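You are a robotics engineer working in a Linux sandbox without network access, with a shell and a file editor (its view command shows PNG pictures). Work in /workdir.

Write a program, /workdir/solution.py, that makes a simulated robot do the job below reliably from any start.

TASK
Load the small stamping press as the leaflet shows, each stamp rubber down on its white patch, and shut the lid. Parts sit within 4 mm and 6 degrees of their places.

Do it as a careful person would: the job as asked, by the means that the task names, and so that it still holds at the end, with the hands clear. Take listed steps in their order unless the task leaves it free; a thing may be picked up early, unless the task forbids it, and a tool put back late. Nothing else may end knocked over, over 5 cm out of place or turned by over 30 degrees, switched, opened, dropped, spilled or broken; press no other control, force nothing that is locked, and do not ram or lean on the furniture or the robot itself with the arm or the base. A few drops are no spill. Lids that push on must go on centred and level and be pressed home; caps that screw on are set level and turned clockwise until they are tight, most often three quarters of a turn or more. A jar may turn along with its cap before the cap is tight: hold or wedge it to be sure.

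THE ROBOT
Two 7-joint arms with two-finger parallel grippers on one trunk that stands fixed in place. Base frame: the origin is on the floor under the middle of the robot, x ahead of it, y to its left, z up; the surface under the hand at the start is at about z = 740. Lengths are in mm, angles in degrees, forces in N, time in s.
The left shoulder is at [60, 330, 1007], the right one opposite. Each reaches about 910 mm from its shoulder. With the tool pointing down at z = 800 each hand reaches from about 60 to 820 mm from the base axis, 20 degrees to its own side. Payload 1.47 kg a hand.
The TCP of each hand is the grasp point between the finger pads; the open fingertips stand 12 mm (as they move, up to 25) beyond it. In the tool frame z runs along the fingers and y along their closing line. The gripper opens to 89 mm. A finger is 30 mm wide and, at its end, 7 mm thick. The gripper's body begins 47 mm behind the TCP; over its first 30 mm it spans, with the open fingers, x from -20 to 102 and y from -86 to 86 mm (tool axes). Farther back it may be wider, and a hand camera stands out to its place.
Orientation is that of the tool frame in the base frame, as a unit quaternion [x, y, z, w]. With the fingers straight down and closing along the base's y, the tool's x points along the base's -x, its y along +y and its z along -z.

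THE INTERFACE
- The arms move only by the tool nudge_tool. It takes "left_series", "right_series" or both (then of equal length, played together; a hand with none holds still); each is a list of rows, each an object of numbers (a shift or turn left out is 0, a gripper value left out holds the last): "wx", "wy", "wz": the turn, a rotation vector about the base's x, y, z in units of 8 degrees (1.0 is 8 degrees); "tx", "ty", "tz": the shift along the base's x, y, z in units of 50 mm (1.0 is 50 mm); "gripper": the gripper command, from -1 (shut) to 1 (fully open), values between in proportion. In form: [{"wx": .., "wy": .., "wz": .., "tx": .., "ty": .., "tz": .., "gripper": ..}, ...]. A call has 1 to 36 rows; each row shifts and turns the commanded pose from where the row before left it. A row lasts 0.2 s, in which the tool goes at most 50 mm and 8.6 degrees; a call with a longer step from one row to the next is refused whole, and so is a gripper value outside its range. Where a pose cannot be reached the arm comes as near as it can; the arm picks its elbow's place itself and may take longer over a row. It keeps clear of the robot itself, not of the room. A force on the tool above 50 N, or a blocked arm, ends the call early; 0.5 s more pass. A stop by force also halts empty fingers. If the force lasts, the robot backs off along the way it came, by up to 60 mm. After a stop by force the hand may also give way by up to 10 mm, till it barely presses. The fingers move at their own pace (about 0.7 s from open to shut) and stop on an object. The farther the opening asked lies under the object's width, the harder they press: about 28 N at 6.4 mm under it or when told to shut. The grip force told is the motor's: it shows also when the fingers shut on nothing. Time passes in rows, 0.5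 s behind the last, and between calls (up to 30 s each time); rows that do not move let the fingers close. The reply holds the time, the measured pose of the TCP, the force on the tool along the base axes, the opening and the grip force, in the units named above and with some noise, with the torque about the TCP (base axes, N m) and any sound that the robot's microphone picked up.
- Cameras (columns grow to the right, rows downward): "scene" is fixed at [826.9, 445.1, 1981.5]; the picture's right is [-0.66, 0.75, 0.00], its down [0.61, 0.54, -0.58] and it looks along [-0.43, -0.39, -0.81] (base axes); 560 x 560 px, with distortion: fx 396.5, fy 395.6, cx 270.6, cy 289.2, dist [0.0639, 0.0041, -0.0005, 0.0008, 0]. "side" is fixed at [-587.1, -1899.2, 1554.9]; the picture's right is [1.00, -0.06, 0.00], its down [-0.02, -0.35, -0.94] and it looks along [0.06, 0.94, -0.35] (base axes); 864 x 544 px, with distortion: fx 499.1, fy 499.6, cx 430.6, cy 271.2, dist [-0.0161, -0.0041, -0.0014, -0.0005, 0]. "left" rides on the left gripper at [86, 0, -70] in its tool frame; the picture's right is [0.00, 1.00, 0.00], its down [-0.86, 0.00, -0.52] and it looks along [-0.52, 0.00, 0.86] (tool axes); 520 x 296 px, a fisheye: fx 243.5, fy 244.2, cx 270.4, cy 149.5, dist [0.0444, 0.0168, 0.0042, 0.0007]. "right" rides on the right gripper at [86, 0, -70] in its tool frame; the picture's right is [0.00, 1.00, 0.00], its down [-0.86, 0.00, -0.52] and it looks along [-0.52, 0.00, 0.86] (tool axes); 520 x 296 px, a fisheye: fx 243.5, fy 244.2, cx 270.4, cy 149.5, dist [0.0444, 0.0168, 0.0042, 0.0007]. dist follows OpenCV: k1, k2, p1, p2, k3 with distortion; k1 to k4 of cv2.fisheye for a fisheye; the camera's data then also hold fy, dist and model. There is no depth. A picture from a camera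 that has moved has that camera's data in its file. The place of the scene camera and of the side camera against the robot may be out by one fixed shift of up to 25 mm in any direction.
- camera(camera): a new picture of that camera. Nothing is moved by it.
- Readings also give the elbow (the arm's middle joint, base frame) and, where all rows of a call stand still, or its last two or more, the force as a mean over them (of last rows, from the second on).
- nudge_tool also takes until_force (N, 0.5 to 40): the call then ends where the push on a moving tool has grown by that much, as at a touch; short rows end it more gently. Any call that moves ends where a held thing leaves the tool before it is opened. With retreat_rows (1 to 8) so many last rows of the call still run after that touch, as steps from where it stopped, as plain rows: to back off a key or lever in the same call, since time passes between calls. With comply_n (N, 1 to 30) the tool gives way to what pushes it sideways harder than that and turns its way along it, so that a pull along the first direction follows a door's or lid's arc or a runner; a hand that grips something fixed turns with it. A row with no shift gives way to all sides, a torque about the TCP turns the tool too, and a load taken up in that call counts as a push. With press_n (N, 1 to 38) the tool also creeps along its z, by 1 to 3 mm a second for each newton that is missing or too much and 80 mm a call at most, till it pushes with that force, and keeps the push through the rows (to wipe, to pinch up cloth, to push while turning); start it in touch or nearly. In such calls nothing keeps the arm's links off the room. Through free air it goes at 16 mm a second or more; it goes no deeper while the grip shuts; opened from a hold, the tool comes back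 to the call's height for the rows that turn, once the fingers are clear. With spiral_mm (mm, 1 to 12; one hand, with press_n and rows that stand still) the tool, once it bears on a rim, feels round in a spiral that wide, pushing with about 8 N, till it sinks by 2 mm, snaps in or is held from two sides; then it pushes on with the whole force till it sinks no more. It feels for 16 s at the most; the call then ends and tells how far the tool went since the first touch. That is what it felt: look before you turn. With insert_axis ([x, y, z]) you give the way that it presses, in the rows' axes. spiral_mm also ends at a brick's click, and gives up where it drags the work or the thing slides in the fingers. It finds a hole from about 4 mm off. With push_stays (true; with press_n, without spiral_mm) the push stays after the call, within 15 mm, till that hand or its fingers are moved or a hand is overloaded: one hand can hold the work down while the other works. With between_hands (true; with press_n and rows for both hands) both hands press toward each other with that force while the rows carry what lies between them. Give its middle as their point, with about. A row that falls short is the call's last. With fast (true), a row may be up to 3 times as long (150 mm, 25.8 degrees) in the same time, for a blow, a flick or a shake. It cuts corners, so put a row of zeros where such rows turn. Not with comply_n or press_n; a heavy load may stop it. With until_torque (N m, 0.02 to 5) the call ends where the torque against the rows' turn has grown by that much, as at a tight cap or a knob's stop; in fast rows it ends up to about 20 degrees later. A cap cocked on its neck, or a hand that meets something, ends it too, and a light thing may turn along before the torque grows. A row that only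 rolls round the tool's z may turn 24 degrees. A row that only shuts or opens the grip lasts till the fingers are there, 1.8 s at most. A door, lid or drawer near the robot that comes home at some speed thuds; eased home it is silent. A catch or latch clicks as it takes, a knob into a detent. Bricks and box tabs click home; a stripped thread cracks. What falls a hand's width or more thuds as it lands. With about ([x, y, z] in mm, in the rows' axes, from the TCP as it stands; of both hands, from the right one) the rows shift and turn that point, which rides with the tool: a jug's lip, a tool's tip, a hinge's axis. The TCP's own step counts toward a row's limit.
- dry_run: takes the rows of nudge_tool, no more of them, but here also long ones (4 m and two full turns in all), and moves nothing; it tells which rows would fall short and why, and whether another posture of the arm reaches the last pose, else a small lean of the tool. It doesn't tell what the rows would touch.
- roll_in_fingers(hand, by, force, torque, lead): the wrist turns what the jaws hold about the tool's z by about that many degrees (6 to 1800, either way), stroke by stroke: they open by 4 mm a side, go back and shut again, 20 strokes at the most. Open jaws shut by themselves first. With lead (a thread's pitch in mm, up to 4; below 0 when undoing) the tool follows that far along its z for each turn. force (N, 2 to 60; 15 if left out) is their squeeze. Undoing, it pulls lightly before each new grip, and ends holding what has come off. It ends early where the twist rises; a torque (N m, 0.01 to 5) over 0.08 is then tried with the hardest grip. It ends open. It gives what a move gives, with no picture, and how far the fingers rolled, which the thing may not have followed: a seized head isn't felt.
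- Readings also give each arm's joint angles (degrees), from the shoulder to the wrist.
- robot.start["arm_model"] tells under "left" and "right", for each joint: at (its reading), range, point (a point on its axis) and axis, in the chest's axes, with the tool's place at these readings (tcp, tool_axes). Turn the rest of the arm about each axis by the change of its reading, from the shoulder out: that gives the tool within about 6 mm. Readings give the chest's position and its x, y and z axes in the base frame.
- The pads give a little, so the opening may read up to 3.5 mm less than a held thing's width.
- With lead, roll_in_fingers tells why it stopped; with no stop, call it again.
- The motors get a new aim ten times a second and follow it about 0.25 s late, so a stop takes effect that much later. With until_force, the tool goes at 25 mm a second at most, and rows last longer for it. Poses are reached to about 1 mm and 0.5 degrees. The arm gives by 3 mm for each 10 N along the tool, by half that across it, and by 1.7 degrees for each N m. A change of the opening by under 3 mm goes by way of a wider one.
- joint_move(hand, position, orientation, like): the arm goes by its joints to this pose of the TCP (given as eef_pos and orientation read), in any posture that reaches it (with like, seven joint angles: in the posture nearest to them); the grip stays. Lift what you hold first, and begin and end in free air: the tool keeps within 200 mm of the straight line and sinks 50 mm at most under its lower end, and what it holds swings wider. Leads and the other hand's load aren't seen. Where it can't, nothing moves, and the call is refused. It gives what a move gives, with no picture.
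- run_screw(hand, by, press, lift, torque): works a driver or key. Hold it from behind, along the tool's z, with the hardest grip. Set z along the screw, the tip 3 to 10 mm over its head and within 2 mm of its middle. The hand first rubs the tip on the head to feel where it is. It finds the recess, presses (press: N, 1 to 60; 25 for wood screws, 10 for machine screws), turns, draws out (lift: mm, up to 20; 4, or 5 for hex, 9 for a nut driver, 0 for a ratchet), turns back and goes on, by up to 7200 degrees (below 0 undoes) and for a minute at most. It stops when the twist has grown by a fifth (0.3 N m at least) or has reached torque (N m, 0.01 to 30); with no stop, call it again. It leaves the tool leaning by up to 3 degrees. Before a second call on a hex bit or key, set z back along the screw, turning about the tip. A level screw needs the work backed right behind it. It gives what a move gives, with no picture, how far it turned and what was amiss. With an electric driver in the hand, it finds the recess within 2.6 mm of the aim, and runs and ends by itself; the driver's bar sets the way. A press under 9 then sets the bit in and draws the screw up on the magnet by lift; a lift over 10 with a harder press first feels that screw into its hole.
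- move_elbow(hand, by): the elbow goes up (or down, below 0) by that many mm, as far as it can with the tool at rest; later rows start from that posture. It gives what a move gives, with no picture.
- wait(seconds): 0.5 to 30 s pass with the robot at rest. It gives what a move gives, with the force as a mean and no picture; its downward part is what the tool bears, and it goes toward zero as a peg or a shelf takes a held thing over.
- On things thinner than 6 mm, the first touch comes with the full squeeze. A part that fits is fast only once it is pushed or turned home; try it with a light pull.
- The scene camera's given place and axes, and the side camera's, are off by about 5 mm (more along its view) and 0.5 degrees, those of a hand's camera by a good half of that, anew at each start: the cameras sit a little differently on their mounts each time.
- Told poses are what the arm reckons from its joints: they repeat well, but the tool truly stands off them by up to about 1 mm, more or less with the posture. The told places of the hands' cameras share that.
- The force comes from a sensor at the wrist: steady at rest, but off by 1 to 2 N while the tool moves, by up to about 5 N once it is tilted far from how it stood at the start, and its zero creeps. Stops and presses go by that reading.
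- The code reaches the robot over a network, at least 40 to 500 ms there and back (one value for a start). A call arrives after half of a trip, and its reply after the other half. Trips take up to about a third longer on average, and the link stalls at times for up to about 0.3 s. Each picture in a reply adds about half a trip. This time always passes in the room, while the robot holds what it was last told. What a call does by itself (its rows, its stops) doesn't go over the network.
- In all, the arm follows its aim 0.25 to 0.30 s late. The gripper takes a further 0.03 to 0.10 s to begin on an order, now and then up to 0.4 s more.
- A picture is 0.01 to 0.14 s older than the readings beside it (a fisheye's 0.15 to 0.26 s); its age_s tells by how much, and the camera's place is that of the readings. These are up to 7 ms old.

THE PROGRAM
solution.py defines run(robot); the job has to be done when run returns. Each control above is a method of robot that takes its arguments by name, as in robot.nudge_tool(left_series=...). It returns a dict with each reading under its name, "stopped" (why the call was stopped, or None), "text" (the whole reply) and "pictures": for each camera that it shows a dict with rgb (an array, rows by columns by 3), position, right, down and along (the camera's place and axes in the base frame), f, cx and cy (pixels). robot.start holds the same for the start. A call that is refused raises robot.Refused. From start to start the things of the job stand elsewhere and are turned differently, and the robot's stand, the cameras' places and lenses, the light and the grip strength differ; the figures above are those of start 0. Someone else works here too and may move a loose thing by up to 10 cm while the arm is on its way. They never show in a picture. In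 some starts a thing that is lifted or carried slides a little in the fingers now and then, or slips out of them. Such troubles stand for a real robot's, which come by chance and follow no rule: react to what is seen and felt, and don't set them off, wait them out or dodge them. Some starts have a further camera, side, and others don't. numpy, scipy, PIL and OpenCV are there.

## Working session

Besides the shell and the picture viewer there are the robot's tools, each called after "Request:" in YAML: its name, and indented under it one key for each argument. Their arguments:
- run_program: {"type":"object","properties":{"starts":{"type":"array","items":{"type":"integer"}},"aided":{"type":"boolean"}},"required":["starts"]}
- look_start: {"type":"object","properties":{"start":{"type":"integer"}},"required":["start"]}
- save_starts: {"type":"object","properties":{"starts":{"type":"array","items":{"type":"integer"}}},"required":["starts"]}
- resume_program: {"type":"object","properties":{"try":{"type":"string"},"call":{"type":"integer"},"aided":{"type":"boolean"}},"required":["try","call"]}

Start 0 reads:
t: 0.0
left_eef_pos: [436.3, 245.5, 1024.5]
left_orientation: [0.001, 1.0, 0.0, 0.0]
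left_ft_force: [0.0, 0.0, 0.0]
left_torque: [0.0, 0.0, 0.0]
left_opening: 88.8
left_gripper_force: 0.1
left_joint angles: [57.3, -23.5, -37.9, 125.2, -14.8, 74.2, -154.2]
left_elbow: [44.9, 414.0, 1292.2]
right_eef_pos: [451.2, -102.6, 1028.3]
right_orientation: [0.0, 1.0, 0.0, 0.001]
right_ft_force: [0.0, 0.0, 0.0]
right_torque: [0.0, 0.0, 0.0]
right_opening: 88.8
right_gripper_force: 0.0
right_joint angles: [30.3, -5.0, -0.1, 112.4, -0.1, 72.6, -149.8]
right_elbow: [83.1, -317.1, 1302.9]
chest position: [-0.0, -0.1, 1006.8]
chest axes: [[1.0, 0.0, 0.0], [0.0, 1.0, 0.0], [0.0, 0.0, 1.0]]
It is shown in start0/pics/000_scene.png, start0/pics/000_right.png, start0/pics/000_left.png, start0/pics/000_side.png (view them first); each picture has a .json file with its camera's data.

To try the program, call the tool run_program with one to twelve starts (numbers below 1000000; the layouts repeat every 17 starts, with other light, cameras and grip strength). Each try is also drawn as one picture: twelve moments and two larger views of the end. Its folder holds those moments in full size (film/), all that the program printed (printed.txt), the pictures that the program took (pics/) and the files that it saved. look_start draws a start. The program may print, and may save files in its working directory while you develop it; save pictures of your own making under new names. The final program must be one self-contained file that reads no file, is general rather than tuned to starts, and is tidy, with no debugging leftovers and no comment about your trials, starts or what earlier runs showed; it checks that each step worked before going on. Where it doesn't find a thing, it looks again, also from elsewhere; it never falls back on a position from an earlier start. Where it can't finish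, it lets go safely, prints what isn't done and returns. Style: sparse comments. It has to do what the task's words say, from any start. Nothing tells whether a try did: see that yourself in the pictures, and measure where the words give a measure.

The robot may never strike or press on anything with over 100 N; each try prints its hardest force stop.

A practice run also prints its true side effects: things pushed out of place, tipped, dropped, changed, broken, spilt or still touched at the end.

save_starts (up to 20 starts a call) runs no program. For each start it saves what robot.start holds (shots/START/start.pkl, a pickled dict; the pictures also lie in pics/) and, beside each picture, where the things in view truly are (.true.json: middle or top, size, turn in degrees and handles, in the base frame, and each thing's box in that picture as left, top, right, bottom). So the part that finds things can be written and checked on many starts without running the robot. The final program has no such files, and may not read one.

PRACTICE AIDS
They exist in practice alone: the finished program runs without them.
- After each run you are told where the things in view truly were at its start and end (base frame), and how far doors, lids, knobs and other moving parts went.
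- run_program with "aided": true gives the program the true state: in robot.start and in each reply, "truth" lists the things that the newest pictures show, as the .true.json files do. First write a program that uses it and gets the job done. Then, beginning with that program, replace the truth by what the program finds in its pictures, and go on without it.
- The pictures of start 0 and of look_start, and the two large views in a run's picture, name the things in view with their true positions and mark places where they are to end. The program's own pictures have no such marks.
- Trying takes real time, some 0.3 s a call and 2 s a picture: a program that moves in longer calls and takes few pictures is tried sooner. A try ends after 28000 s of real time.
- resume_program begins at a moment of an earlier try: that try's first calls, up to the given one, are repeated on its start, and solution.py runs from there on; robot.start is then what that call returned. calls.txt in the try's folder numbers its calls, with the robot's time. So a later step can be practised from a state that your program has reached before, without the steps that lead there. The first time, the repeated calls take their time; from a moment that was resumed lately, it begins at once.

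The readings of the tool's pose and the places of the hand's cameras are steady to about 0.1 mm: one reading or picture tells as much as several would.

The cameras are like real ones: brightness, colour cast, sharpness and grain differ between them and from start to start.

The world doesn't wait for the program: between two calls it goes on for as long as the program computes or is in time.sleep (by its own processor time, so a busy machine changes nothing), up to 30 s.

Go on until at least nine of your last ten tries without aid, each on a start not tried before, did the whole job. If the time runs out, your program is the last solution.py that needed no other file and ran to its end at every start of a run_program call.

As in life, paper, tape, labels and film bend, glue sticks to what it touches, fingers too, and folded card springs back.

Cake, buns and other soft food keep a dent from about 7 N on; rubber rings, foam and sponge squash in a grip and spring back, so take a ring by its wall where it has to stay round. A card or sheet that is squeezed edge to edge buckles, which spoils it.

```bash
cd /workdir; ls -laR . | head -60; for f in start0/pics/*.json; do echo $f; cat $f; echo; done; nproc; free -g; python3 -c "import cv2, scipy, numpy; print(cv2.__version__, scipy.__version__, numpy.__version__)"
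```

```text
.:
total 16
drwxr-xr-x  4 agent agent 4096 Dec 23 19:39 .
drwxr-xr-x 22 root  root  4096 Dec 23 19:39 ..
drwxr-xr-x  2 agent agent 4096 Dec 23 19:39 pics
drwxr-xr-x  3 agent agent 4096 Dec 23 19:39 start0

./pics:
total 8
drwxr-xr-x 2 agent agent 4096 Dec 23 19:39 .
drwxr-xr-x 4 agent agent 4096 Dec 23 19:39 ..

./start0:
total 12
drwxr-xr-x 3 agent agent 4096 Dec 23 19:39 .
drwxr-xr-x 4 agent agent 4096 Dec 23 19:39 ..
drwxr-xr-x 2 agent agent 4096 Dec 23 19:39 pics

./start0/pics:
total 1688
drwxr-xr-x 2 agent agent   4096 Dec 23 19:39 .
drwxr-xr-x 3 agent agent   4096 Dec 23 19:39 ..
-rw-r--r-- 1 agent agent    270 Jan  1  1970 000_left.json
-rw-r--r-- 1 agent agent 243628 Jan  1  1970 000_left.png
-rw-r--r-- 1 agent agent    267 Jan  1  1970 000_right.json
-rw-r--r-- 1 agent agent 241308 Jan  1  1970 000_right.png
-rw-r--r-- 1 agent agent    274 Jan  1  1970 000_scene.json
-rw-r--r-- 1 agent agent 542432 Jan  1  1970 000_scene.png
-rw-r--r-- 1 agent agent    279 Jan  1  1970 000_side.json
-rw-r--r-- 1 agent agent 668008 Jan  1  1970 000_side.png
start0/pics/000_left.json
{"position": [350.4, 246.5, 1094.3], "right": [0.0017, 1.0, -0.0016], "down": [0.8558, -0.0006, 0.5174], "along": [0.5174, -0.0022, -0.8558], "f": 243.5, "cx": 270.4, "cy": 149.5, "fy": 244.2, "dist": [0.0444, 0.0168, 0.0042, 0.0007], "model": "fisheye", "age_s": 0.212}
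start0/pics/000_right.json
{"position": [365.4, -102.2, 1097.7], "right": [0.0, 1.0, -0.0015], "down": [0.8555, 0.0008, 0.5179], "along": [0.5179, -0.0013, -0.8555], "f": 243.5, "cx": 270.4, "cy": 149.5, "fy": 244.2, "dist": [0.0444, 0.0168, 0.0042, 0.0007], "model": "fisheye", "age_s": 0.173}
start0/pics/000_scene.json
{"position": [826.9, 445.1, 1981.5], "right": [-0.6631, 0.7486, 0.0], "down": [0.6094, 0.5398, -0.5808], "along": [-0.4348, -0.3851, -0.8141], "f": 396.5, "cx": 270.6, "cy": 289.2, "fy": 395.6, "dist": [0.0639, 0.0041, -0.0005, 0.0008, 0], "model": "radial", "age_s": 0.051}
start0/pics/000_side.json
{"position": [-587.1, -1899.2, 1554.9], "right": [0.9979, -0.0645, 0.0], "down": [-0.0224, -0.3473, -0.9375], "along": [0.0604, 0.9355, -0.348], "f": 499.1, "cx": 430.6, "cy": 271.2, "fy": 499.6, "dist": [-0.0161, -0.0041, -0.0014, -0.0005, 0], "model": "radial", "age_s": 0.051}
2
               total        used        free      shared  buff/cache   available
Mem:               3           0           3           0           0           3
Swap:              0           0           0
4.12.0 1.16.1 2.3.5
```

View /workdir/start0/pics/000_scene.png

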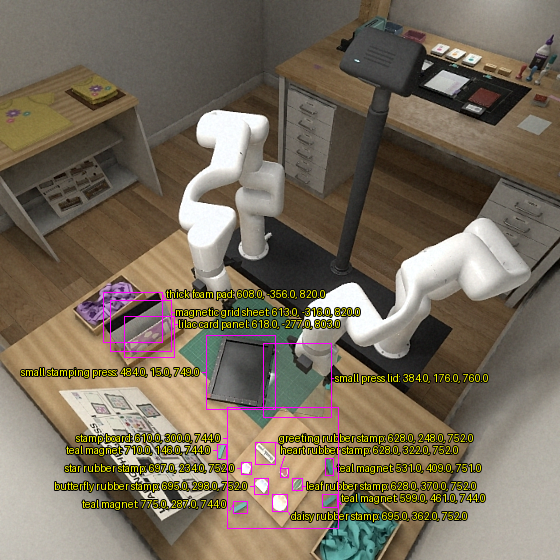

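View /workdir/start0/pics/000_right.png

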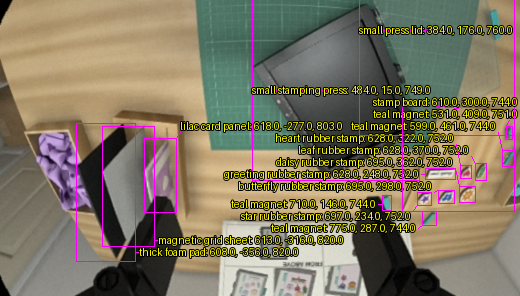

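View /workdir/start0/pics/000_left.png

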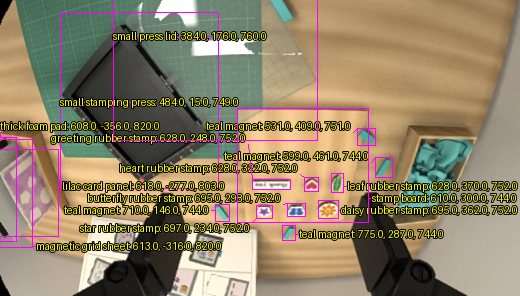

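View /workdir/start0/pics/000_side.png

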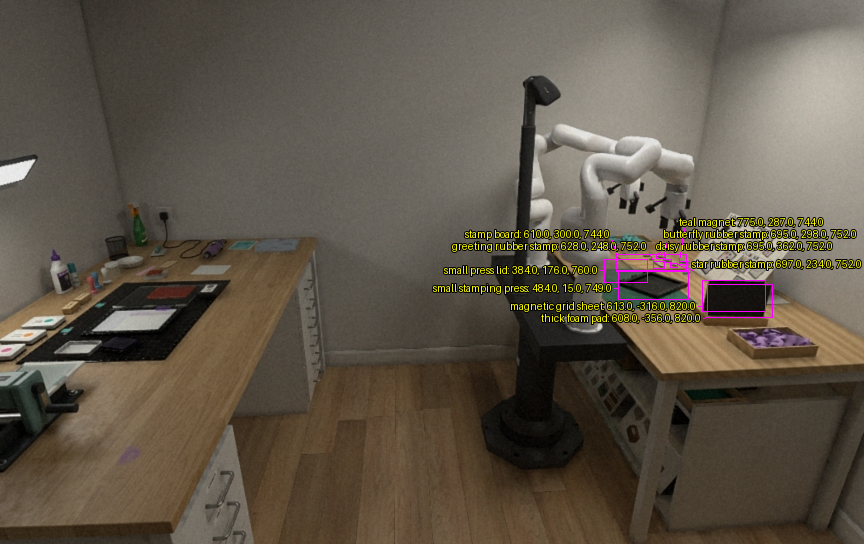

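Request:
save_starts:
  starts: [0,1,2,3,4,5,6,7,8,9,10,11,12,13,14,15,16]

```text
shots/0: start.pkl, pics/000_scene.true.json, pics/000_right.true.json, pics/000_left.true.json, pics/000_side.true.json
shots/1: start.pkl, pics/000_scene.true.json, pics/000_right.true.json, pics/000_left.true.json, pics/000_side.true.json
shots/2: start.pkl, pics/000_scene.true.json, pics/000_right.true.json, pics/000_left.true.json, pics/000_side.true.json
shots/3: start.pkl, pics/000_scene.true.json, pics/000_right.true.json, pics/000_left.true.json, pics/000_side.true.json
shots/4: start.pkl, pics/000_scene.true.json, pics/000_right.true.json, pics/000_left.true.json, pics/000_side.true.json
shots/5: start.pkl, pics/000_scene.true.json, pics/000_right.true.json, pics/000_left.true.json, pics/000_side.true.json
shots/6: start.pkl, pics/000_scene.true.json, pics/000_right.true.json, pics/000_left.true.json, pics/000_side.true.json
shots/7: start.pkl, pics/000_scene.true.json, pics/000_right.true.json, pics/000_left.true.json, pics/000_side.true.json
shots/8: start.pkl, pics/000_scene.true.json, pics/000_right.true.json, pics/000_left.true.json, pics/000_side.true.json
shots/9: start.pkl, pics/000_scene.true.json, pics/000_right.true.json, pics/000_left.true.json, pics/000_side.true.json
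shots/10: start.pkl, pics/000_scene.true.json, pics/000_right.true.json, pics/000_left.true.json, pics/000_side.true.json
shots/11: start.pkl, pics/000_scene.true.json, pics/000_right.true.json, pics/000_left.true.json, pics/000_side.true.json
shots/12: start.pkl, pics/000_scene.true.json, pics/000_right.true.json, pics/000_left.true.json, pics/000_side.true.json
shots/13: start.pkl, pics/000_scene.true.json, pics/000_right.true.json, pics/000_left.true.json, pics/000_side.true.json
shots/14: start.pkl, pics/000_scene.true.json, pics/000_right.true.json, pics/000_left.true.json, pics/000_side.true.json
shots/15: start.pkl, pics/000_scene.true.json, pics/000_right.true.json, pics/000_left.true.json, pics/000_side.true.json
shots/16: start.pkl, pics/000_scene.true.json, pics/000_right.true.json, pics/000_left.true.json, pics/000_side.true.json
```

```bash
cd /workdir; ls shots/0 shots/0/pics; cat shots/0/pics/000_scene.true.json; echo; python3 -c "
import pickle
d=pickle.load(open('shots/0/start.pkl','rb'))
for k,v in d.items():
    if k=='pictures':
        for c,p in v.items(): print(c,{a:(b.shape if hasattr(b,'shape') else b) for a,b in p.items()})
    else: print(k,v)
"
```

```text
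shots/0:
pics
start.pkl

shots/0/pics:
000_left.json
000_left.png
000_left.true.json
000_right.json
000_right.png
000_right.true.json
000_scene.json
000_scene.png
000_scene.true.json
000_side.json
000_side.png
000_side.true.json
{"time_s": 0.0, "things": [{"name": "small stamping press", "centre": [484.0, 15.0, 749.0], "size": [189.0, 230.0, 18.0], "yaw": 122.0, "tilt": 0, "foot_top_z": [740.0, 758.0], "box": [206, 335, 275, 409]}, {"name": "daisy rubber stamp", "centre": [695.0, 362.0, 752.0], "size": [40.0, 40.0, 8.0], "yaw": 90.0, "tilt": 180, "foot_top_z": [748.0, 756.0], "box": [272, 494, 287, 511]}, {"name": "butterfly rubber stamp", "centre": [695.0, 298.0, 752.0], "size": [34.0, 26.0, 8.0], "yaw": 90.0, "tilt": 180, "foot_top_z": [748.0, 756.0], "box": [254, 478, 268, 494]}, {"name": "star rubber stamp", "centre": [697.0, 234.0, 752.0], "size": [30.0, 29.0, 8.0], "yaw": 90.0, "tilt": 180, "foot_top_z": [748.0, 756.0], "box": [241, 462, 251, 474]}, {"name": "leaf rubber stamp", "centre": [628.0, 370.0, 752.0], "size": [20.0, 40.0, 8.0], "yaw": 90.0, "tilt": 180, "foot_top_z": [748.0, 756.0], "box": [292, 478, 302, 490]}, {"name": "heart rubber stamp", "centre": [628.0, 322.0, 752.0], "size": [26.0, 25.0, 8.0], "yaw": 90.0, "tilt": 180, "foot_top_z": [748.0, 756.0], "box": [280, 468, 288, 477]}, {"name": "greeting rubber stamp", "centre": [628.0, 248.0, 752.0], "size": [66.0, 18.0, 8.0], "yaw": 90.0, "tilt": 180, "foot_top_z": [748.0, 756.0], "box": [255, 442, 275, 464]}, {"name": "teal magnet", "centre": [599.0, 461.0, 744.0], "size": [40.0, 12.0, 8.0], "yaw": -16.0, "tilt": 0, "foot_top_z": [740.0, 748.0], "box": [322, 494, 337, 507]}, {"name": "teal magnet", "centre": [710.0, 146.0, 744.0], "size": [40.0, 12.0, 8.0], "yaw": -157.0, "tilt": 0, "foot_top_z": [740.0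, 748.0], "box": [217, 444, 226, 459]}, {"name": "teal magnet", "centre": [531.0, 409.0, 751.0], "size": [40.0, 12.0, 8.0], "yaw": 55.0, "tilt": 20, "foot_top_z": [740.0, 761.0], "box": [325, 458, 333, 475]}, {"name": "teal magnet", "centre": [775.0, 287.0, 744.0], "size": [40.0, 12.0, 8.0], "yaw": -21.0, "tilt": 0, "foot_top_z": [740.0, 748.0], "box": [233, 501, 247, 513]}, {"name": "lilac card panel", "centre": [618.0, -277.0, 803.0], "size": [114.0, 162.0, 1.0], "yaw": -98.0, "tilt": 90, "foot_top_z": [746.0, 860.0], "box": [124, 316, 174, 357]}, {"name": "magnetic grid sheet", "centre": [613.0, -316.0, 820.0], "size": [148.0, 196.0, 2.0], "yaw": -98.0, "tilt": 90, "foot_top_z": [746.0, 894.0], "box": [110, 300, 171, 351]}, {"name": "thick foam pad", "centre": [608.0, -356.0, 820.0], "size": [148.0, 196.0, 4.0], "yaw": 82.0, "tilt": 90, "foot_top_z": [746.0, 894.0], "box": [103, 292, 162, 342]}, {"name": "small press lid", "centre": [384.0, 176.0, 760.0], "handles": [[333.0, 259.0, 763.0]], "moves": "turns", "axis": [-0.85, -0.53, 0.0], "pivot": [435.0, 94.0, 759.0], "now": 178.0, "shut_open": [0.0, 178.0], "box": [263, 343, 331, 417]}, {"name": "stamp board", "centre": [610.0, 300.0, 744.0], "size": [210.0, 250.0, 8.0], "yaw": -90.0, "tilt": 0, "foot_top_z": [740.0, 748.0], "box": [227, 407, 338, 528]}]}
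stopped None
text t: 0.0
left_eef_pos: [436.3, 245.5, 1024.5]
left_orientation: [0.001, 1.0, 0.0, 0.0]
left_ft_force: [0.0, 0.0, 0.0]
left_torque: [0.0, 0.0, 0.0]
left_opening: 88.8
left_gripper_force: 0.1
left_joint angles: [57.3, -23.5, -37.9, 125.2, -14.8, 74.2, -154.2]
left_elbow: [44.9, 414.0, 1292.2]
right_eef_pos: [451.2, -102.6, 1028.3]
right_orientation: [0.0, 1.0, 0.0, 0.001]
right_ft_force: [0.0, 0.0, 0.0]
right_torque: [0.0, 0.0, 0.0]
right_opening: 88.8
right_gripper_force: 0.0
right_joint angles: [30.3, -5.0, -0.1, 112.4, -0.1, 72.6, -149.8]
right_elbow: [83.1, -317.1, 1302.9]
chest position: [-0.0, -0.1, 1006.8]
chest axes: [[1.0, 0.0, 0.0], [0.0, 1.0, 0.0], [0.0, 0.0, 1.0]]
t 0.0
left_eef_pos [436.3, 245.5, 1024.5]
left_orientation [0.001, 1.0, 0.0, 0.0]
left_ft_force [0.0, 0.0, 0.0]
left_torque [0.0, 0.0, 0.0]
left_opening 88.8
left_gripper_force 0.1
left_joint angles [57.3, -23.5, -37.9, 125.2, -14.8, 74.2, -154.2]
left_elbow [44.9, 414.0, 1292.2]
right_eef_pos [451.2, -102.6, 1028.3]
right_orientation [0.0, 1.0, 0.0, 0.001]
right_ft_force [0.0, 0.0, 0.0]
right_torque [0.0, 0.0, 0.0]
right_opening 88.8
right_gripper_force 0.0
right_joint angles [30.3, -5.0, -0.1, 112.4, -0.1, 72.6, -149.8]
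right_elbow [83.1, -317.1, 1302.9]
chest position [-0.0, -0.1, 1006.8]
chest axes [[1.0, 0.0, 0.0], [0.0, 1.0, 0.0], [0.0, 0.0, 1.0]]
scene {'position': (3,), 'right': (3,), 'down': (3,), 'along': (3,), 'f': 396.5, 'cx': 270.6, 'cy': 289.2, 'fy': 395.6, 'dist': (5,), 'model': 'radial', 'age_s': 0.051, 'rgb': (560, 560, 3)}
right {'position': (3,), 'right': (3,), 'down': (3,), 'along': (3,), 'f': 243.5, 'cx': 270.4, 'cy': 149.5, 'fy': 244.2, 'dist': (4,), 'model': 'fisheye', 'age_s': 0.173, 'rgb': (296, 520, 3)}
left {'position': (3,), 'right': (3,), 'down': (3,), 'along': (3,), 'f': 243.5, 'cx': 270.4, 'cy': 149.5, 'fy': 244.2, 'dist': (4,), 'model': 'fisheye', 'age_s': 0.212, 'rgb': (296, 520, 3)}
side {'position': (3,), 'right': (3,), 'down': (3,), 'along': (3,), 'f': 499.1, 'cx': 430.6, 'cy': 271.2, 'fy': 499.6, 'dist': (5,), 'model': 'radial', 'age_s': 0.051, 'rgb': (544, 864, 3)}
arm_model {'left': {'at': [57.35, -23.53, -37.93, 125.22, -14.76, 74.21, -154.17], 'range': [[-175.0, 175.0], [-116.0, 118.0], [-175.0, 175.0], [-3.0, 181.0], [-175.0, 175.0], [-95.0, 178.0], [-175.0, 175.0]], 'point': [[60.0, 330.0, 0.0], [60.0, 330.0, 0.0], [-3.1, 428.5, 268.6], [44.6, 413.9, 285.2], [368.0, 278.9, 264.3], [368.0, 278.9, 264.3], [436.4, 245.6, 167.3]], 'axis': [[0.0, 0.0, -1.0], [0.8419, 0.5396, 0.0], [0.2154, -0.3361, -0.9169], [0.3599, 0.9001, -0.2454], [-0.8658, 0.4203, 0.2716], [0.4366, 0.8997, -0.0002], [-0.0004, 0.0005, 1.0]], 'slides': [False, False, False, False, False, False, False], 'tcp': [436.5, 245.6, 17.5], 'tool_axes': [[-1.0, 0.001, -0.0004], [0.001, 1.0, -0.0005], [0.0004, -0.0005, -1.0]]}, 'right': {'at': [30.27, -5.05, -0.07, 112.42, -0.06, 72.6, -149.82], 'range': [[-175.0, 175.0], [-116.0, 118.0], [-175.0, 175.0], [-3.0, 181.0], [-175.0, 175.0], [-95.0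, 178.0], [-175.0, 175.0]], 'point': [[60.0, -330.0, 0.0], [60.0, -330.0, 0.0], [37.7, -343.0, 291.9], [82.9, -316.7, 296.5], [385.4, -140.6, 268.2], [385.4, -140.6, 268.2], [451.2, -102.4, 171.2]], 'axis': [[0.0, 0.0, 1.0], [-0.5041, 0.8637, 0.0], [-0.076, -0.0444, 0.9961], [-0.503, 0.8643, 0.0001], [0.8249, 0.4801, -0.2986], [-0.5033, 0.8641, -0.0009], [0.0009, -0.0006, -1.0]], 'slides': [False, False, False, False, False, False, False], 'tcp': [451.3, -102.5, 21.4], 'tool_axes': [[-1.0, -0.0007, -0.0009], [-0.0007, 1.0, -0.0006], [0.0009, -0.0006, -1.0]]}}
```

```bash
cd /workdir; mkdir -p v; cat > show_truth.py <<'E'
import json,glob,sys
for s in range(17):
    th={}
    L=[]
    for c in ['scene','left','right','side']:
        try: d=json.load(open(f'shots/{s}/pics/000_{c}.true.json'))
        except: continue
        for t in d['things']:
            k=(t['name'],tuple(t['centre']))
            th[k]=t
    print('== start',s, json.load(open(f'shots/{s}/pics/000_scene.json'))['position'])
    for k,t in th.items():
        print('  ',{a:b for a,b in t.items() if a not in('box','foot_top_z')}.values().__repr__()[12:-1])
E
python3 show_truth.py | head -170
python3 -c "
import cv2,numpy as np
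for c in ['scene']:
    ims=[cv2.imread(f'shots/{s}/pics/000_{c}.png') for s in range(17)]
    print([i.shape for i in ims])
    for k in range(3):
        a=ims[k*6:k*6+6]
        while len(a)<6: a.append(a[0]*0)
        cv2.imwrite(f'v/{c}{k}.png',np.vstack([np.hstack(a[:3]),np.hstack(a[3:])]))
"
```

```text
== start 0 [826.9, 445.1, 1981.5]
   ['small stamping press', [484.0, 15.0, 749.0], [189.0, 230.0, 18.0], 122.0, 0]
   ['daisy rubber stamp', [695.0, 362.0, 752.0], [40.0, 40.0, 8.0], 90.0, 180]
   ['butterfly rubber stamp', [695.0, 298.0, 752.0], [34.0, 26.0, 8.0], 90.0, 180]
   ['star rubber stamp', [697.0, 234.0, 752.0], [30.0, 29.0, 8.0], 90.0, 180]
   ['leaf rubber stamp', [628.0, 370.0, 752.0], [20.0, 40.0, 8.0], 90.0, 180]
   ['heart rubber stamp', [628.0, 322.0, 752.0], [26.0, 25.0, 8.0], 90.0, 180]
   ['greeting rubber stamp', [628.0, 248.0, 752.0], [66.0, 18.0, 8.0], 90.0, 180]
   ['teal magnet', [599.0, 461.0, 744.0], [40.0, 12.0, 8.0], -16.0, 0]
   ['teal magnet', [710.0, 146.0, 744.0], [40.0, 12.0, 8.0], -157.0, 0]
   ['teal magnet', [531.0, 409.0, 751.0], [40.0, 12.0, 8.0], 55.0, 20]
   ['teal magnet', [775.0, 287.0, 744.0], [40.0, 12.0, 8.0], -21.0, 0]
   ['lilac card panel', [618.0, -277.0, 803.0], [114.0, 162.0, 1.0], -98.0, 90]
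   ['magnetic grid sheet', [613.0, -316.0, 820.0], [148.0, 196.0, 2.0], -98.0, 90]
   ['thick foam pad', [608.0, -356.0, 820.0], [148.0, 196.0, 4.0], 82.0, 90]
   ['small press lid', [384.0, 176.0, 760.0], [[333.0, 259.0, 763.0]], 'turns', [-0.85, -0.53, 0.0], [435.0, 94.0, 759.0], 178.0, [0.0, 178.0]]
   ['stamp board', [610.0, 300.0, 744.0], [210.0, 250.0, 8.0], -90.0, 0]
== start 1 [821.9, 486.0, 1975.8]
   ['small stamping press', [651.0, 10.0, 749.0], [189.0, 230.0, 18.0], 151.0, 0]
   ['daisy rubber stamp', [745.0, 362.0, 752.0], [40.0, 40.0, 8.0], 90.0, 180]
   ['butterfly rubber stamp', [745.0, 298.0, 752.0], [34.0, 26.0, 8.0], 90.0, 180]
   ['star rubber stamp', [747.0, 234.0, 752.0], [30.0, 29.0, 8.0], 90.0, 180]
   ['leaf rubber stamp', [678.0, 370.0, 752.0], [20.0, 40.0, 8.0], 90.0, 180]
   ['heart rubber stamp', [678.0, 322.0, 752.0], [26.0, 25.0, 8.0], 90.0, 180]
   ['greeting rubber stamp', [678.0, 248.0, 752.0], [66.0, 18.0, 8.0], 90.0, 180]
   ['teal magnet', [695.0, 438.0, 744.0], [40.0, 12.0, 8.0], -176.0, 0]
   ['teal magnet', [804.0, 289.0, 744.0], [40.0, 12.0, 8.0], 93.0, 0]
   ['teal magnet', [511.0, 317.0, 744.0], [40.0, 12.0, 8.0], 170.0, 0]
   ['teal magnet', [562.0, 440.0, 744.0], [40.0, 12.0, 8.0], -29.0, 0]
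   ['lilac card panel', [636.0, -300.0, 803.0], [114.0, 162.0, 1.0], -86.0, 90]
   ['magnetic grid sheet', [639.0, -340.0, 820.0], [148.0, 196.0, 2.0], -86.0, 90]
   ['thick foam pad', [641.0, -380.0, 820.0], [148.0, 196.0, 4.0], 94.0, 90]
   ['small press lid', [486.0, 103.0, 760.0], [[401.0, 151.0, 763.0]], 'turns', [-0.49, -0.87, 0.0], [571.0, 55.0, 759.0], 178.0, [0.0, 178.0]]
   ['stamp board', [660.0, 300.0, 744.0], [210.0, 250.0, 8.0], -90.0, 0]
== start 2 [556.9, -948.0, 1878.2]
   ['small stamping press', [616.0, -42.0, 749.0], [189.0, 230.0, 18.0], 89.0, 0]
   ['daisy rubber stamp', [695.0, 362.0, 752.0], [40.0, 40.0, 8.0], 90.0, 180]
   ['butterfly rubber stamp', [695.0, 298.0, 752.0], [34.0, 26.0, 8.0], 90.0, 180]
   ['star rubber stamp', [697.0, 234.0, 752.0], [30.0, 29.0, 8.0], 90.0, 180]
   ['leaf rubber stamp', [628.0, 370.0, 752.0], [20.0, 40.0, 8.0], 90.0, 180]
   ['heart rubber stamp', [628.0, 322.0, 752.0], [26.0, 25.0, 8.0], 90.0, 180]
   ['greeting rubber stamp', [628.0, 248.0, 752.0], [66.0, 18.0, 8.0], 90.0, 180]
   ['teal magnet', [712.0, 426.0, 744.0], [40.0, 12.0, 8.0], -147.0, 0]
   ['teal magnet', [765.0, 394.0, 744.0], [40.0, 12.0, 8.0], 95.0, 0]
   ['teal magnet', [779.0, 452.0, 744.0], [40.0, 12.0, 8.0], -35.0, 0]
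   ['teal magnet', [459.0, 56.0, 744.0], [40.0, 12.0, 8.0], 54.0, 0]
   ['lilac card panel', [601.0, -279.0, 803.0], [114.0, 162.0, 1.0], -108.0, 90]
   ['magnetic grid sheet', [589.0, -317.0, 820.0], [148.0, 196.0, 2.0], -108.0, 90]
   ['thick foam pad', [577.0, -355.0, 820.0], [148.0, 196.0, 4.0], 72.0, 90]
   ['small press lid', [619.0, 148.0, 760.0], [[621.0, 246.0, 763.0]], 'turns', [-1.0, 0.02, 0.0], [617.0, 51.0, 759.0], 178.0, [0.0, 178.0]]
== start 3 [849.9, 383.1, 1937.1]
   ['small stamping press', [501.0, -25.0, 749.0], [189.0, 230.0, 18.0], 129.0, 0]
   ['daisy rubber stamp', [695.0, 362.0, 752.0], [40.0, 40.0, 8.0], 90.0, 180]
   ['butterfly rubber stamp', [695.0, 298.0, 752.0], [34.0, 26.0, 8.0], 90.0, 180]
   ['star rubber stamp', [697.0, 234.0, 752.0], [30.0, 29.0, 8.0], 90.0, 180]
   ['leaf rubber stamp', [628.0, 370.0, 752.0], [20.0, 40.0, 8.0], 90.0, 180]
   ['heart rubber stamp', [628.0, 322.0, 752.0], [26.0, 25.0, 8.0], 90.0, 180]
   ['greeting rubber stamp', [628.0, 248.0, 752.0], [66.0, 18.0, 8.0], 90.0, 180]
   ['teal magnet', [472.0, 434.0, 744.0], [40.0, 12.0, 8.0], 150.0, 0]
   ['teal magnet', [580.0, 421.0, 744.0], [40.0, 12.0, 8.0], -23.0, 0]
   ['teal magnet', [698.0, 106.0, 744.0], [40.0, 12.0, 8.0], -117.0, 0]
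   ['teal magnet', [438.0, 375.0, 744.0], [40.0, 12.0, 8.0], -105.0, 0]
   ['lilac card panel', [581.0, -286.0, 803.0], [114.0, 162.0, 1.0], -93.0, 90]
   ['magnetic grid sheet', [579.0, -326.0, 820.0], [148.0, 196.0, 2.0], -93.0, 90]
   ['thick foam pad', [577.0, -366.0, 820.0], [148.0, 196.0, 4.0], 87.0, 90]
   ['small press lid', [382.0, 122.0, 760.0], [[320.0, 198.0, 763.0]], 'turns', [-0.78, -0.63, 0.0], [443.0, 47.0, 759.0], 178.0, [0.0, 178.0]]
   ['sheet holder', [579.0, -326.0, 756.0], [116.0, 216.0, 32.0], -93.0, 0]
== start 4 [873.8, -1081.5, 2160.9]
   ['small stamping press', [579.0, -95.0, 749.0], [189.0, 230.0, 18.0], 160.0, 0]
   ['daisy rubber stamp', [745.0, 262.0, 752.0], [40.0, 40.0, 8.0], 90.0, 180]
   ['butterfly rubber stamp', [745.0, 198.0, 752.0], [34.0, 26.0, 8.0], 90.0, 180]
   ['star rubber stamp', [746.0, 134.0, 752.0], [30.0, 29.0, 8.0], 90.0, 180]
   ['leaf rubber stamp', [678.0, 270.0, 752.0], [20.0, 40.0, 8.0], 90.0, 180]
   ['heart rubber stamp', [677.0, 222.0, 752.0], [26.0, 25.0, 8.0], 90.0, 180]
   ['greeting rubber stamp', [678.0, 148.0, 752.0], [66.0, 18.0, 8.0], 90.0, 180]
   ['teal magnet', [490.0, 216.0, 744.0], [40.0, 12.0, 8.0], -36.0, 0]
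   ['teal magnet', [818.0, 175.0, 744.0], [40.0, 12.0, 8.0], -98.0, 0]
   ['teal magnet', [596.0, 347.0, 744.0], [40.0, 12.0, 8.0], -79.0, 0]
   ['teal magnet', [520.0, 339.0, 744.0], [40.0, 12.0, 8.0], -15.0, 0]
   ['lilac card panel', [698.0, -392.0, 803.0], [114.0, 162.0, 1.0], -96.0, 90]
   ['magnetic grid sheet', [693.0, -432.0, 820.0], [148.0, 196.0, 2.0], -96.0, 90]
   ['thick foam pad', [689.0, -472.0, 820.0], [148.0, 196.0, 4.0], 84.0, 90]
   ['small press lid', [400.0, -31.0, 760.0], [[308.0, 3.0, 763.0]], 'turns', [-0.34, -0.94, 0.0], [492.0, -64.0, 759.0], 178.0, [0.0, 178.0]]
   ['sheet holder', [693.0, -432.0, 756.0], [116.0, 216.0, 32.0], -96.0, 0]
== start 5 [716.7, -875.6, 1880.5]
   ['small stamping press', [678.0, -73.0, 749.0], [189.0, 230.0, 18.0], -90.0, 0]
   ['daisy rubber stamp', [745.0, 262.0, 752.0], [40.0, 40.0, 8.0], 90.0, 180]
   ['butterfly rubber stamp', [745.0, 198.0, 752.0], [34.0, 26.0, 8.0], 90.0, 180]
   ['star rubber stamp', [746.0, 134.0, 752.0], [30.0, 29.0, 8.0], 90.0, 180]
   ['leaf rubber stamp', [678.0, 270.0, 752.0], [20.0, 40.0, 8.0], 90.0, 180]
   ['heart rubber stamp', [677.0, 222.0, 752.0], [26.0, 25.0, 8.0], 90.0, 180]
   ['greeting rubber stamp', [678.0, 148.0, 752.0], [66.0, 18.0, 8.0], 90.0, 180]
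   ['teal magnet', [707.0, 355.0, 744.0], [40.0, 12.0, 8.0], -148.0, 0]
   ['teal magnet', [523.0, 306.0, 744.0], [40.0, 12.0, 8.0], -122.0, 0]
   ['teal magnet', [800.0, 170.0, 746.0], [40.0, 12.0, 8.0], -96.0, 90]
   ['teal magnet', [552.0, 90.0, 751.0], [40.0, 12.0, 8.0], 95.0, 19]
   ['lilac card panel', [639.0, -412.0, 803.0], [114.0, 162.0, 1.0], -78.0, 90]
   ['magnetic grid sheet', [648.0, -451.0, 820.0], [148.0, 196.0, 2.0], -78.0, 90]
   ['thick foam pad', [657.0, -490.0, 820.0], [148.0, 196.0, 4.0], 102.0, 90]
   ['small press lid', [678.0, -262.0, 760.0], [[678.0, -360.0, 763.0]], 'turns', [1.0, 0.0, 0.0], [678.0, -165.0, 759.0], 178.0, [0.0, 178.0]]
   ['sheet holder', [648.0, -451.0, 756.0], [116.0, 216.0, 32.0], -78.0, 0]
== start 6 [702.2, -468.0, 2068.0]
   ['small stamping press', [550.0, -2.0, 749.0], [189.0, 230.0, 18.0], 92.0, 0]
   ['daisy rubber stamp', [745.0, 412.0, 752.0], [40.0, 40.0, 8.0], 90.0, 180]
   ['butterfly rubber stamp', [745.0, 348.0, 752.0], [34.0, 26.0, 8.0], 90.0, 180]
   ['star rubber stamp', [747.0, 284.0, 752.0], [30.0, 29.0, 8.0], 90.0, 180]
   ['leaf rubber stamp', [678.0, 420.0, 752.0], [20.0, 40.0, 8.0], 90.0, 180]
   ['heart rubber stamp', [678.0, 372.0, 752.0], [26.0, 25.0, 8.0], 90.0, 180]
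   ['greeting rubber stamp', [678.0, 298.0, 752.0], [66.0, 18.0, 8.0], 90.0, 180]
   ['teal magnet', [619.0, 321.0, 752.0], [40.0, 12.0, 8.0], -139.0, 0]
   ['teal magnet', [682.0, 517.0, 744.0], [40.0, 12.0, 8.0], -50.0, 0]
   ['teal magnet', [581.0, 487.0, 744.0], [40.0, 12.0, 8.0], 111.0, 0]
   ['teal magnet', [699.0, 99.0, 744.0], [40.0, 12.0, 8.0], 105.0, 0]
   ['lilac card panel', [611.0, -245.0, 803.0], [114.0, 162.0, 1.0], -67.0, 90]
   ['magnetic grid sheet', [626.0, -282.0, 820.0], [148.0, 196.0, 2.0], -67.0, 90]
   ['thick foam pad', [642.0, -319.0, 820.0], [148.0, 196.0, 4.0], 113.0, 90]
   ['small press lid', [544.0, 188.0, 760.0], [[542.0, 285.0, 763.0]], 'turns', [-1.0, -0.03, 0.0], [547.0, 90.0, 759.0], 178.0, [0.0, 178.0]]
   ['stamp board', [660.0, 350.0, 744.0], [210.0, 250.0, 8.0], -90.0, 0]
== start 7 [734.7, -638.0, 1888.7]
   ['small stamping press', [608.0, -35.0, 749.0], [189.0, 230.0, 18.0], 171.0, 0]
   ['daisy rubber stamp', [695.0, 412.0, 752.0], [40.0, 40.0, 8.0], 90.0, 180]
   ['butterfly rubber stamp', [695.0, 348.0, 752.0], [34.0, 26.0, 8.0], 90.0, 180]
   ['star rubber stamp', [697.0, 284.0, 752.0], [30.0, 29.0, 8.0], 90.0, 180]
   ['leaf rubber stamp', [628.0, 420.0, 752.0], [20.0, 40.0, 8.0], 90.0, 180]
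   ['heart rubber stamp', [628.0, 372.0, 752.0], [26.0, 25.0, 8.0], 90.0, 180]
   ['greeting rubber stamp', [628.0, 298.0, 752.0], [66.0, 18.0, 8.0], 90.0, 180]
   ['teal magnet', [525.0, 260.0, 752.0], [40.0, 12.0, 8.0], -170.0, 0]
   ['teal magnet', [384.0, 363.0, 744.0], [40.0, 12.0, 8.0], -1.0, 0]
   ['teal magnet', [450.0, 225.0, 744.0], [40.0, 12.0, 8.0], 91.0, 0]
   ['teal magnet', [452.0, 85.0, 744.0], [40.0, 12.0, 8.0], 56.0, 0]
   ['lilac card panel', [598.0, -253.0, 803.0], [114.0, 162.0, 1.0], -77.0, 90]
   ['magnetic grid sheet', [606.0, -292.0, 820.0], [148.0, 196.0, 2.0], -77.0, 90]
   ['thick foam pad', [615.0, -331.0, 820.0], [148.0, 196.0, 4.0], 103.0, 90]
   ['small press lid', [421.0, -5.0, 760.0], [[324.0, 10.0, 763.0]], 'turns', [-0.16, -0.99, 0.0], [517.0, -20.0, 759.0], 178.0, [0.0, 178.0]]
   ['stamp board', [610.0, 350.0, 744.0], [210.0, 250.0, 8.0], -90.0, 0]
== start 8 [658.0, -813.9, 1939.3]
   ['small stamping press', [524.0, -30.0, 749.0], [189.0, 230.0, 18.0], 114.0, 0]
   ['daisy rubber stamp', [695.0, 362.0, 752.0], [40.0, 40.0, 8.0], 90.0, 180]
   ['butterfly rubber stamp', [695.0, 298.0, 752.0], [34.0, 26.0, 8.0], 90.0, 180]
   ['star rubber stamp', [696.0, 234.0, 752.0], [30.0, 29.0, 8.0], 90.0, 180]
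   ['leaf rubber stamp', [628.0, 370.0, 752.0], [20.0, 40.0, 8.0], 90.0, 180]
   ['heart rubber stamp', [627.0, 322.0, 752.0], [26.0, 25.0, 8.0], 90.0, 180]
   ['greeting rubber stamp', [628.0, 248.0, 752.0], [66.0, 18.0, 8.0], 90.0, 180]
   ['teal magnet', [761.0, 440.0, 744.0], [40.0, 12.0, 8.0], 138.0, 0]
   ['teal magnet', [723.0, 46.0, 744.0], [40.0, 12.0, 8.0], -56.0, 0]
   ['teal magnet', [721.0, 110.0, 744.0], [40.0, 12.0, 8.0], 83.0, 0]
   ['teal magnet', [678.0, 143.0, 744.0], [40.0, 12.0, 8.0], 109.0, 0]
   ['lilac card panel', [578.0, -309.0, 803.0], [114.0, 162.0, 1.0], -95.0, 90]
   ['magnetic grid sheet', [574.0, -349.0, 820.0], [148.0, 196.0, 2.0], -95.0, 90]
   ['thick foam pad', [570.0, -389.0, 820.0], [148.0, 196.0, 4.0], 85.0, 90]
   ['small press lid', [446.0, 143.0, 760.0], [[406.0, 232.0, 763.0]], 'turns', [-0.91, -0.41, 0.0], [486.0, 54.0, 759.0], 178.0, [0.0, 178.0]]
   ['sheet holder', [574.0, -349.0, 756.0], [116.0, 216.0, 32.0], -95.0, 0]
== start 9 [866.4, -723.1, 1743.8]
   ['small stamping press', [555.0, 65.0, 749.0], [189.0, 230.0, 18.0], -73.0, 0]
   ['daisy rubber stamp', [745.0, 412.0, 752.0], [40.0, 40.0, 8.0], 90.0, 180]
   ['butterfly rubber stamp', [745.0, 348.0, 752.0], [34.0, 26.0, 8.0], 90.0, 180]
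   ['star rubber stamp', [747.0, 284.0, 752.0], [30.0, 29.0, 8.0], 90.0, 180]
   ['leaf rubber stamp', [678.0, 420.0, 752.0], [20.0, 40.0, 8.0], 90.0, 180]
   ['heart rubber stamp', [678.0, 372.0, 752.0], [26.0, 25.0, 8.0], 90.0, 180]
   ['greeting rubber stamp', [678.0, 298.0, 752.0], [66.0, 18.0, 8.0], 90.0, 180]
   ['teal magnet', [444.0, 241.0, 744.0], [40.0, 12.0, 8.0], -154.0, 0]
   ['teal magnet', [684.0, 503.0, 744.0], [40.0, 12.0, 8.0], 54.0, 0]
   ['teal magnet', [831.0, 427.0, 744.0], [40.0, 12.0, 8.0], 143.0, 0]
   ['teal magnet', [530.0, 455.0, 750.0], [40.0, 12.0, 8.0], 128.0, 22]
   ['lilac card panel', [638.0, -250.0, 803.0], [114.0, 162.0, 1.0], -89.0, 90]
   ['magnetic grid sheet', [639.0, -290.0, 820.0], [148.0, 196.0, 2.0], 91.0, 90]
   ['thick foam pad', [640.0, -330.0, 820.0], [148.0, 196.0, 4.0], 92.0, 90]
   ['small press lid', [611.0, -116.0, 760.0], [[640.0, -209.0, 763.0]], 'turns', [0.96, 0.3, 0.0], [582.0, -23.0, 759.0], 178.0, [0.0, 178.0]]
   ['sheet holder', [639.0, -290.0, 756.0], [116.0, 216.0, 32.0], -89.0, 0]
== start 10 [793.4, -1123.0, 1990.1]
[(560, 560, 3), (560, 560, 3), (560, 560, 3), (560, 560, 3), (560, 560, 3), (560, 560, 3), (560, 560, 3), (560, 560, 3), (560, 560, 3), (560, 560, 3), (560, 560, 3), (560, 560, 3), (560, 560, 3), (560, 560, 3), (560, 560, 3), (560, 560, 3), (560, 560, 3)]
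```

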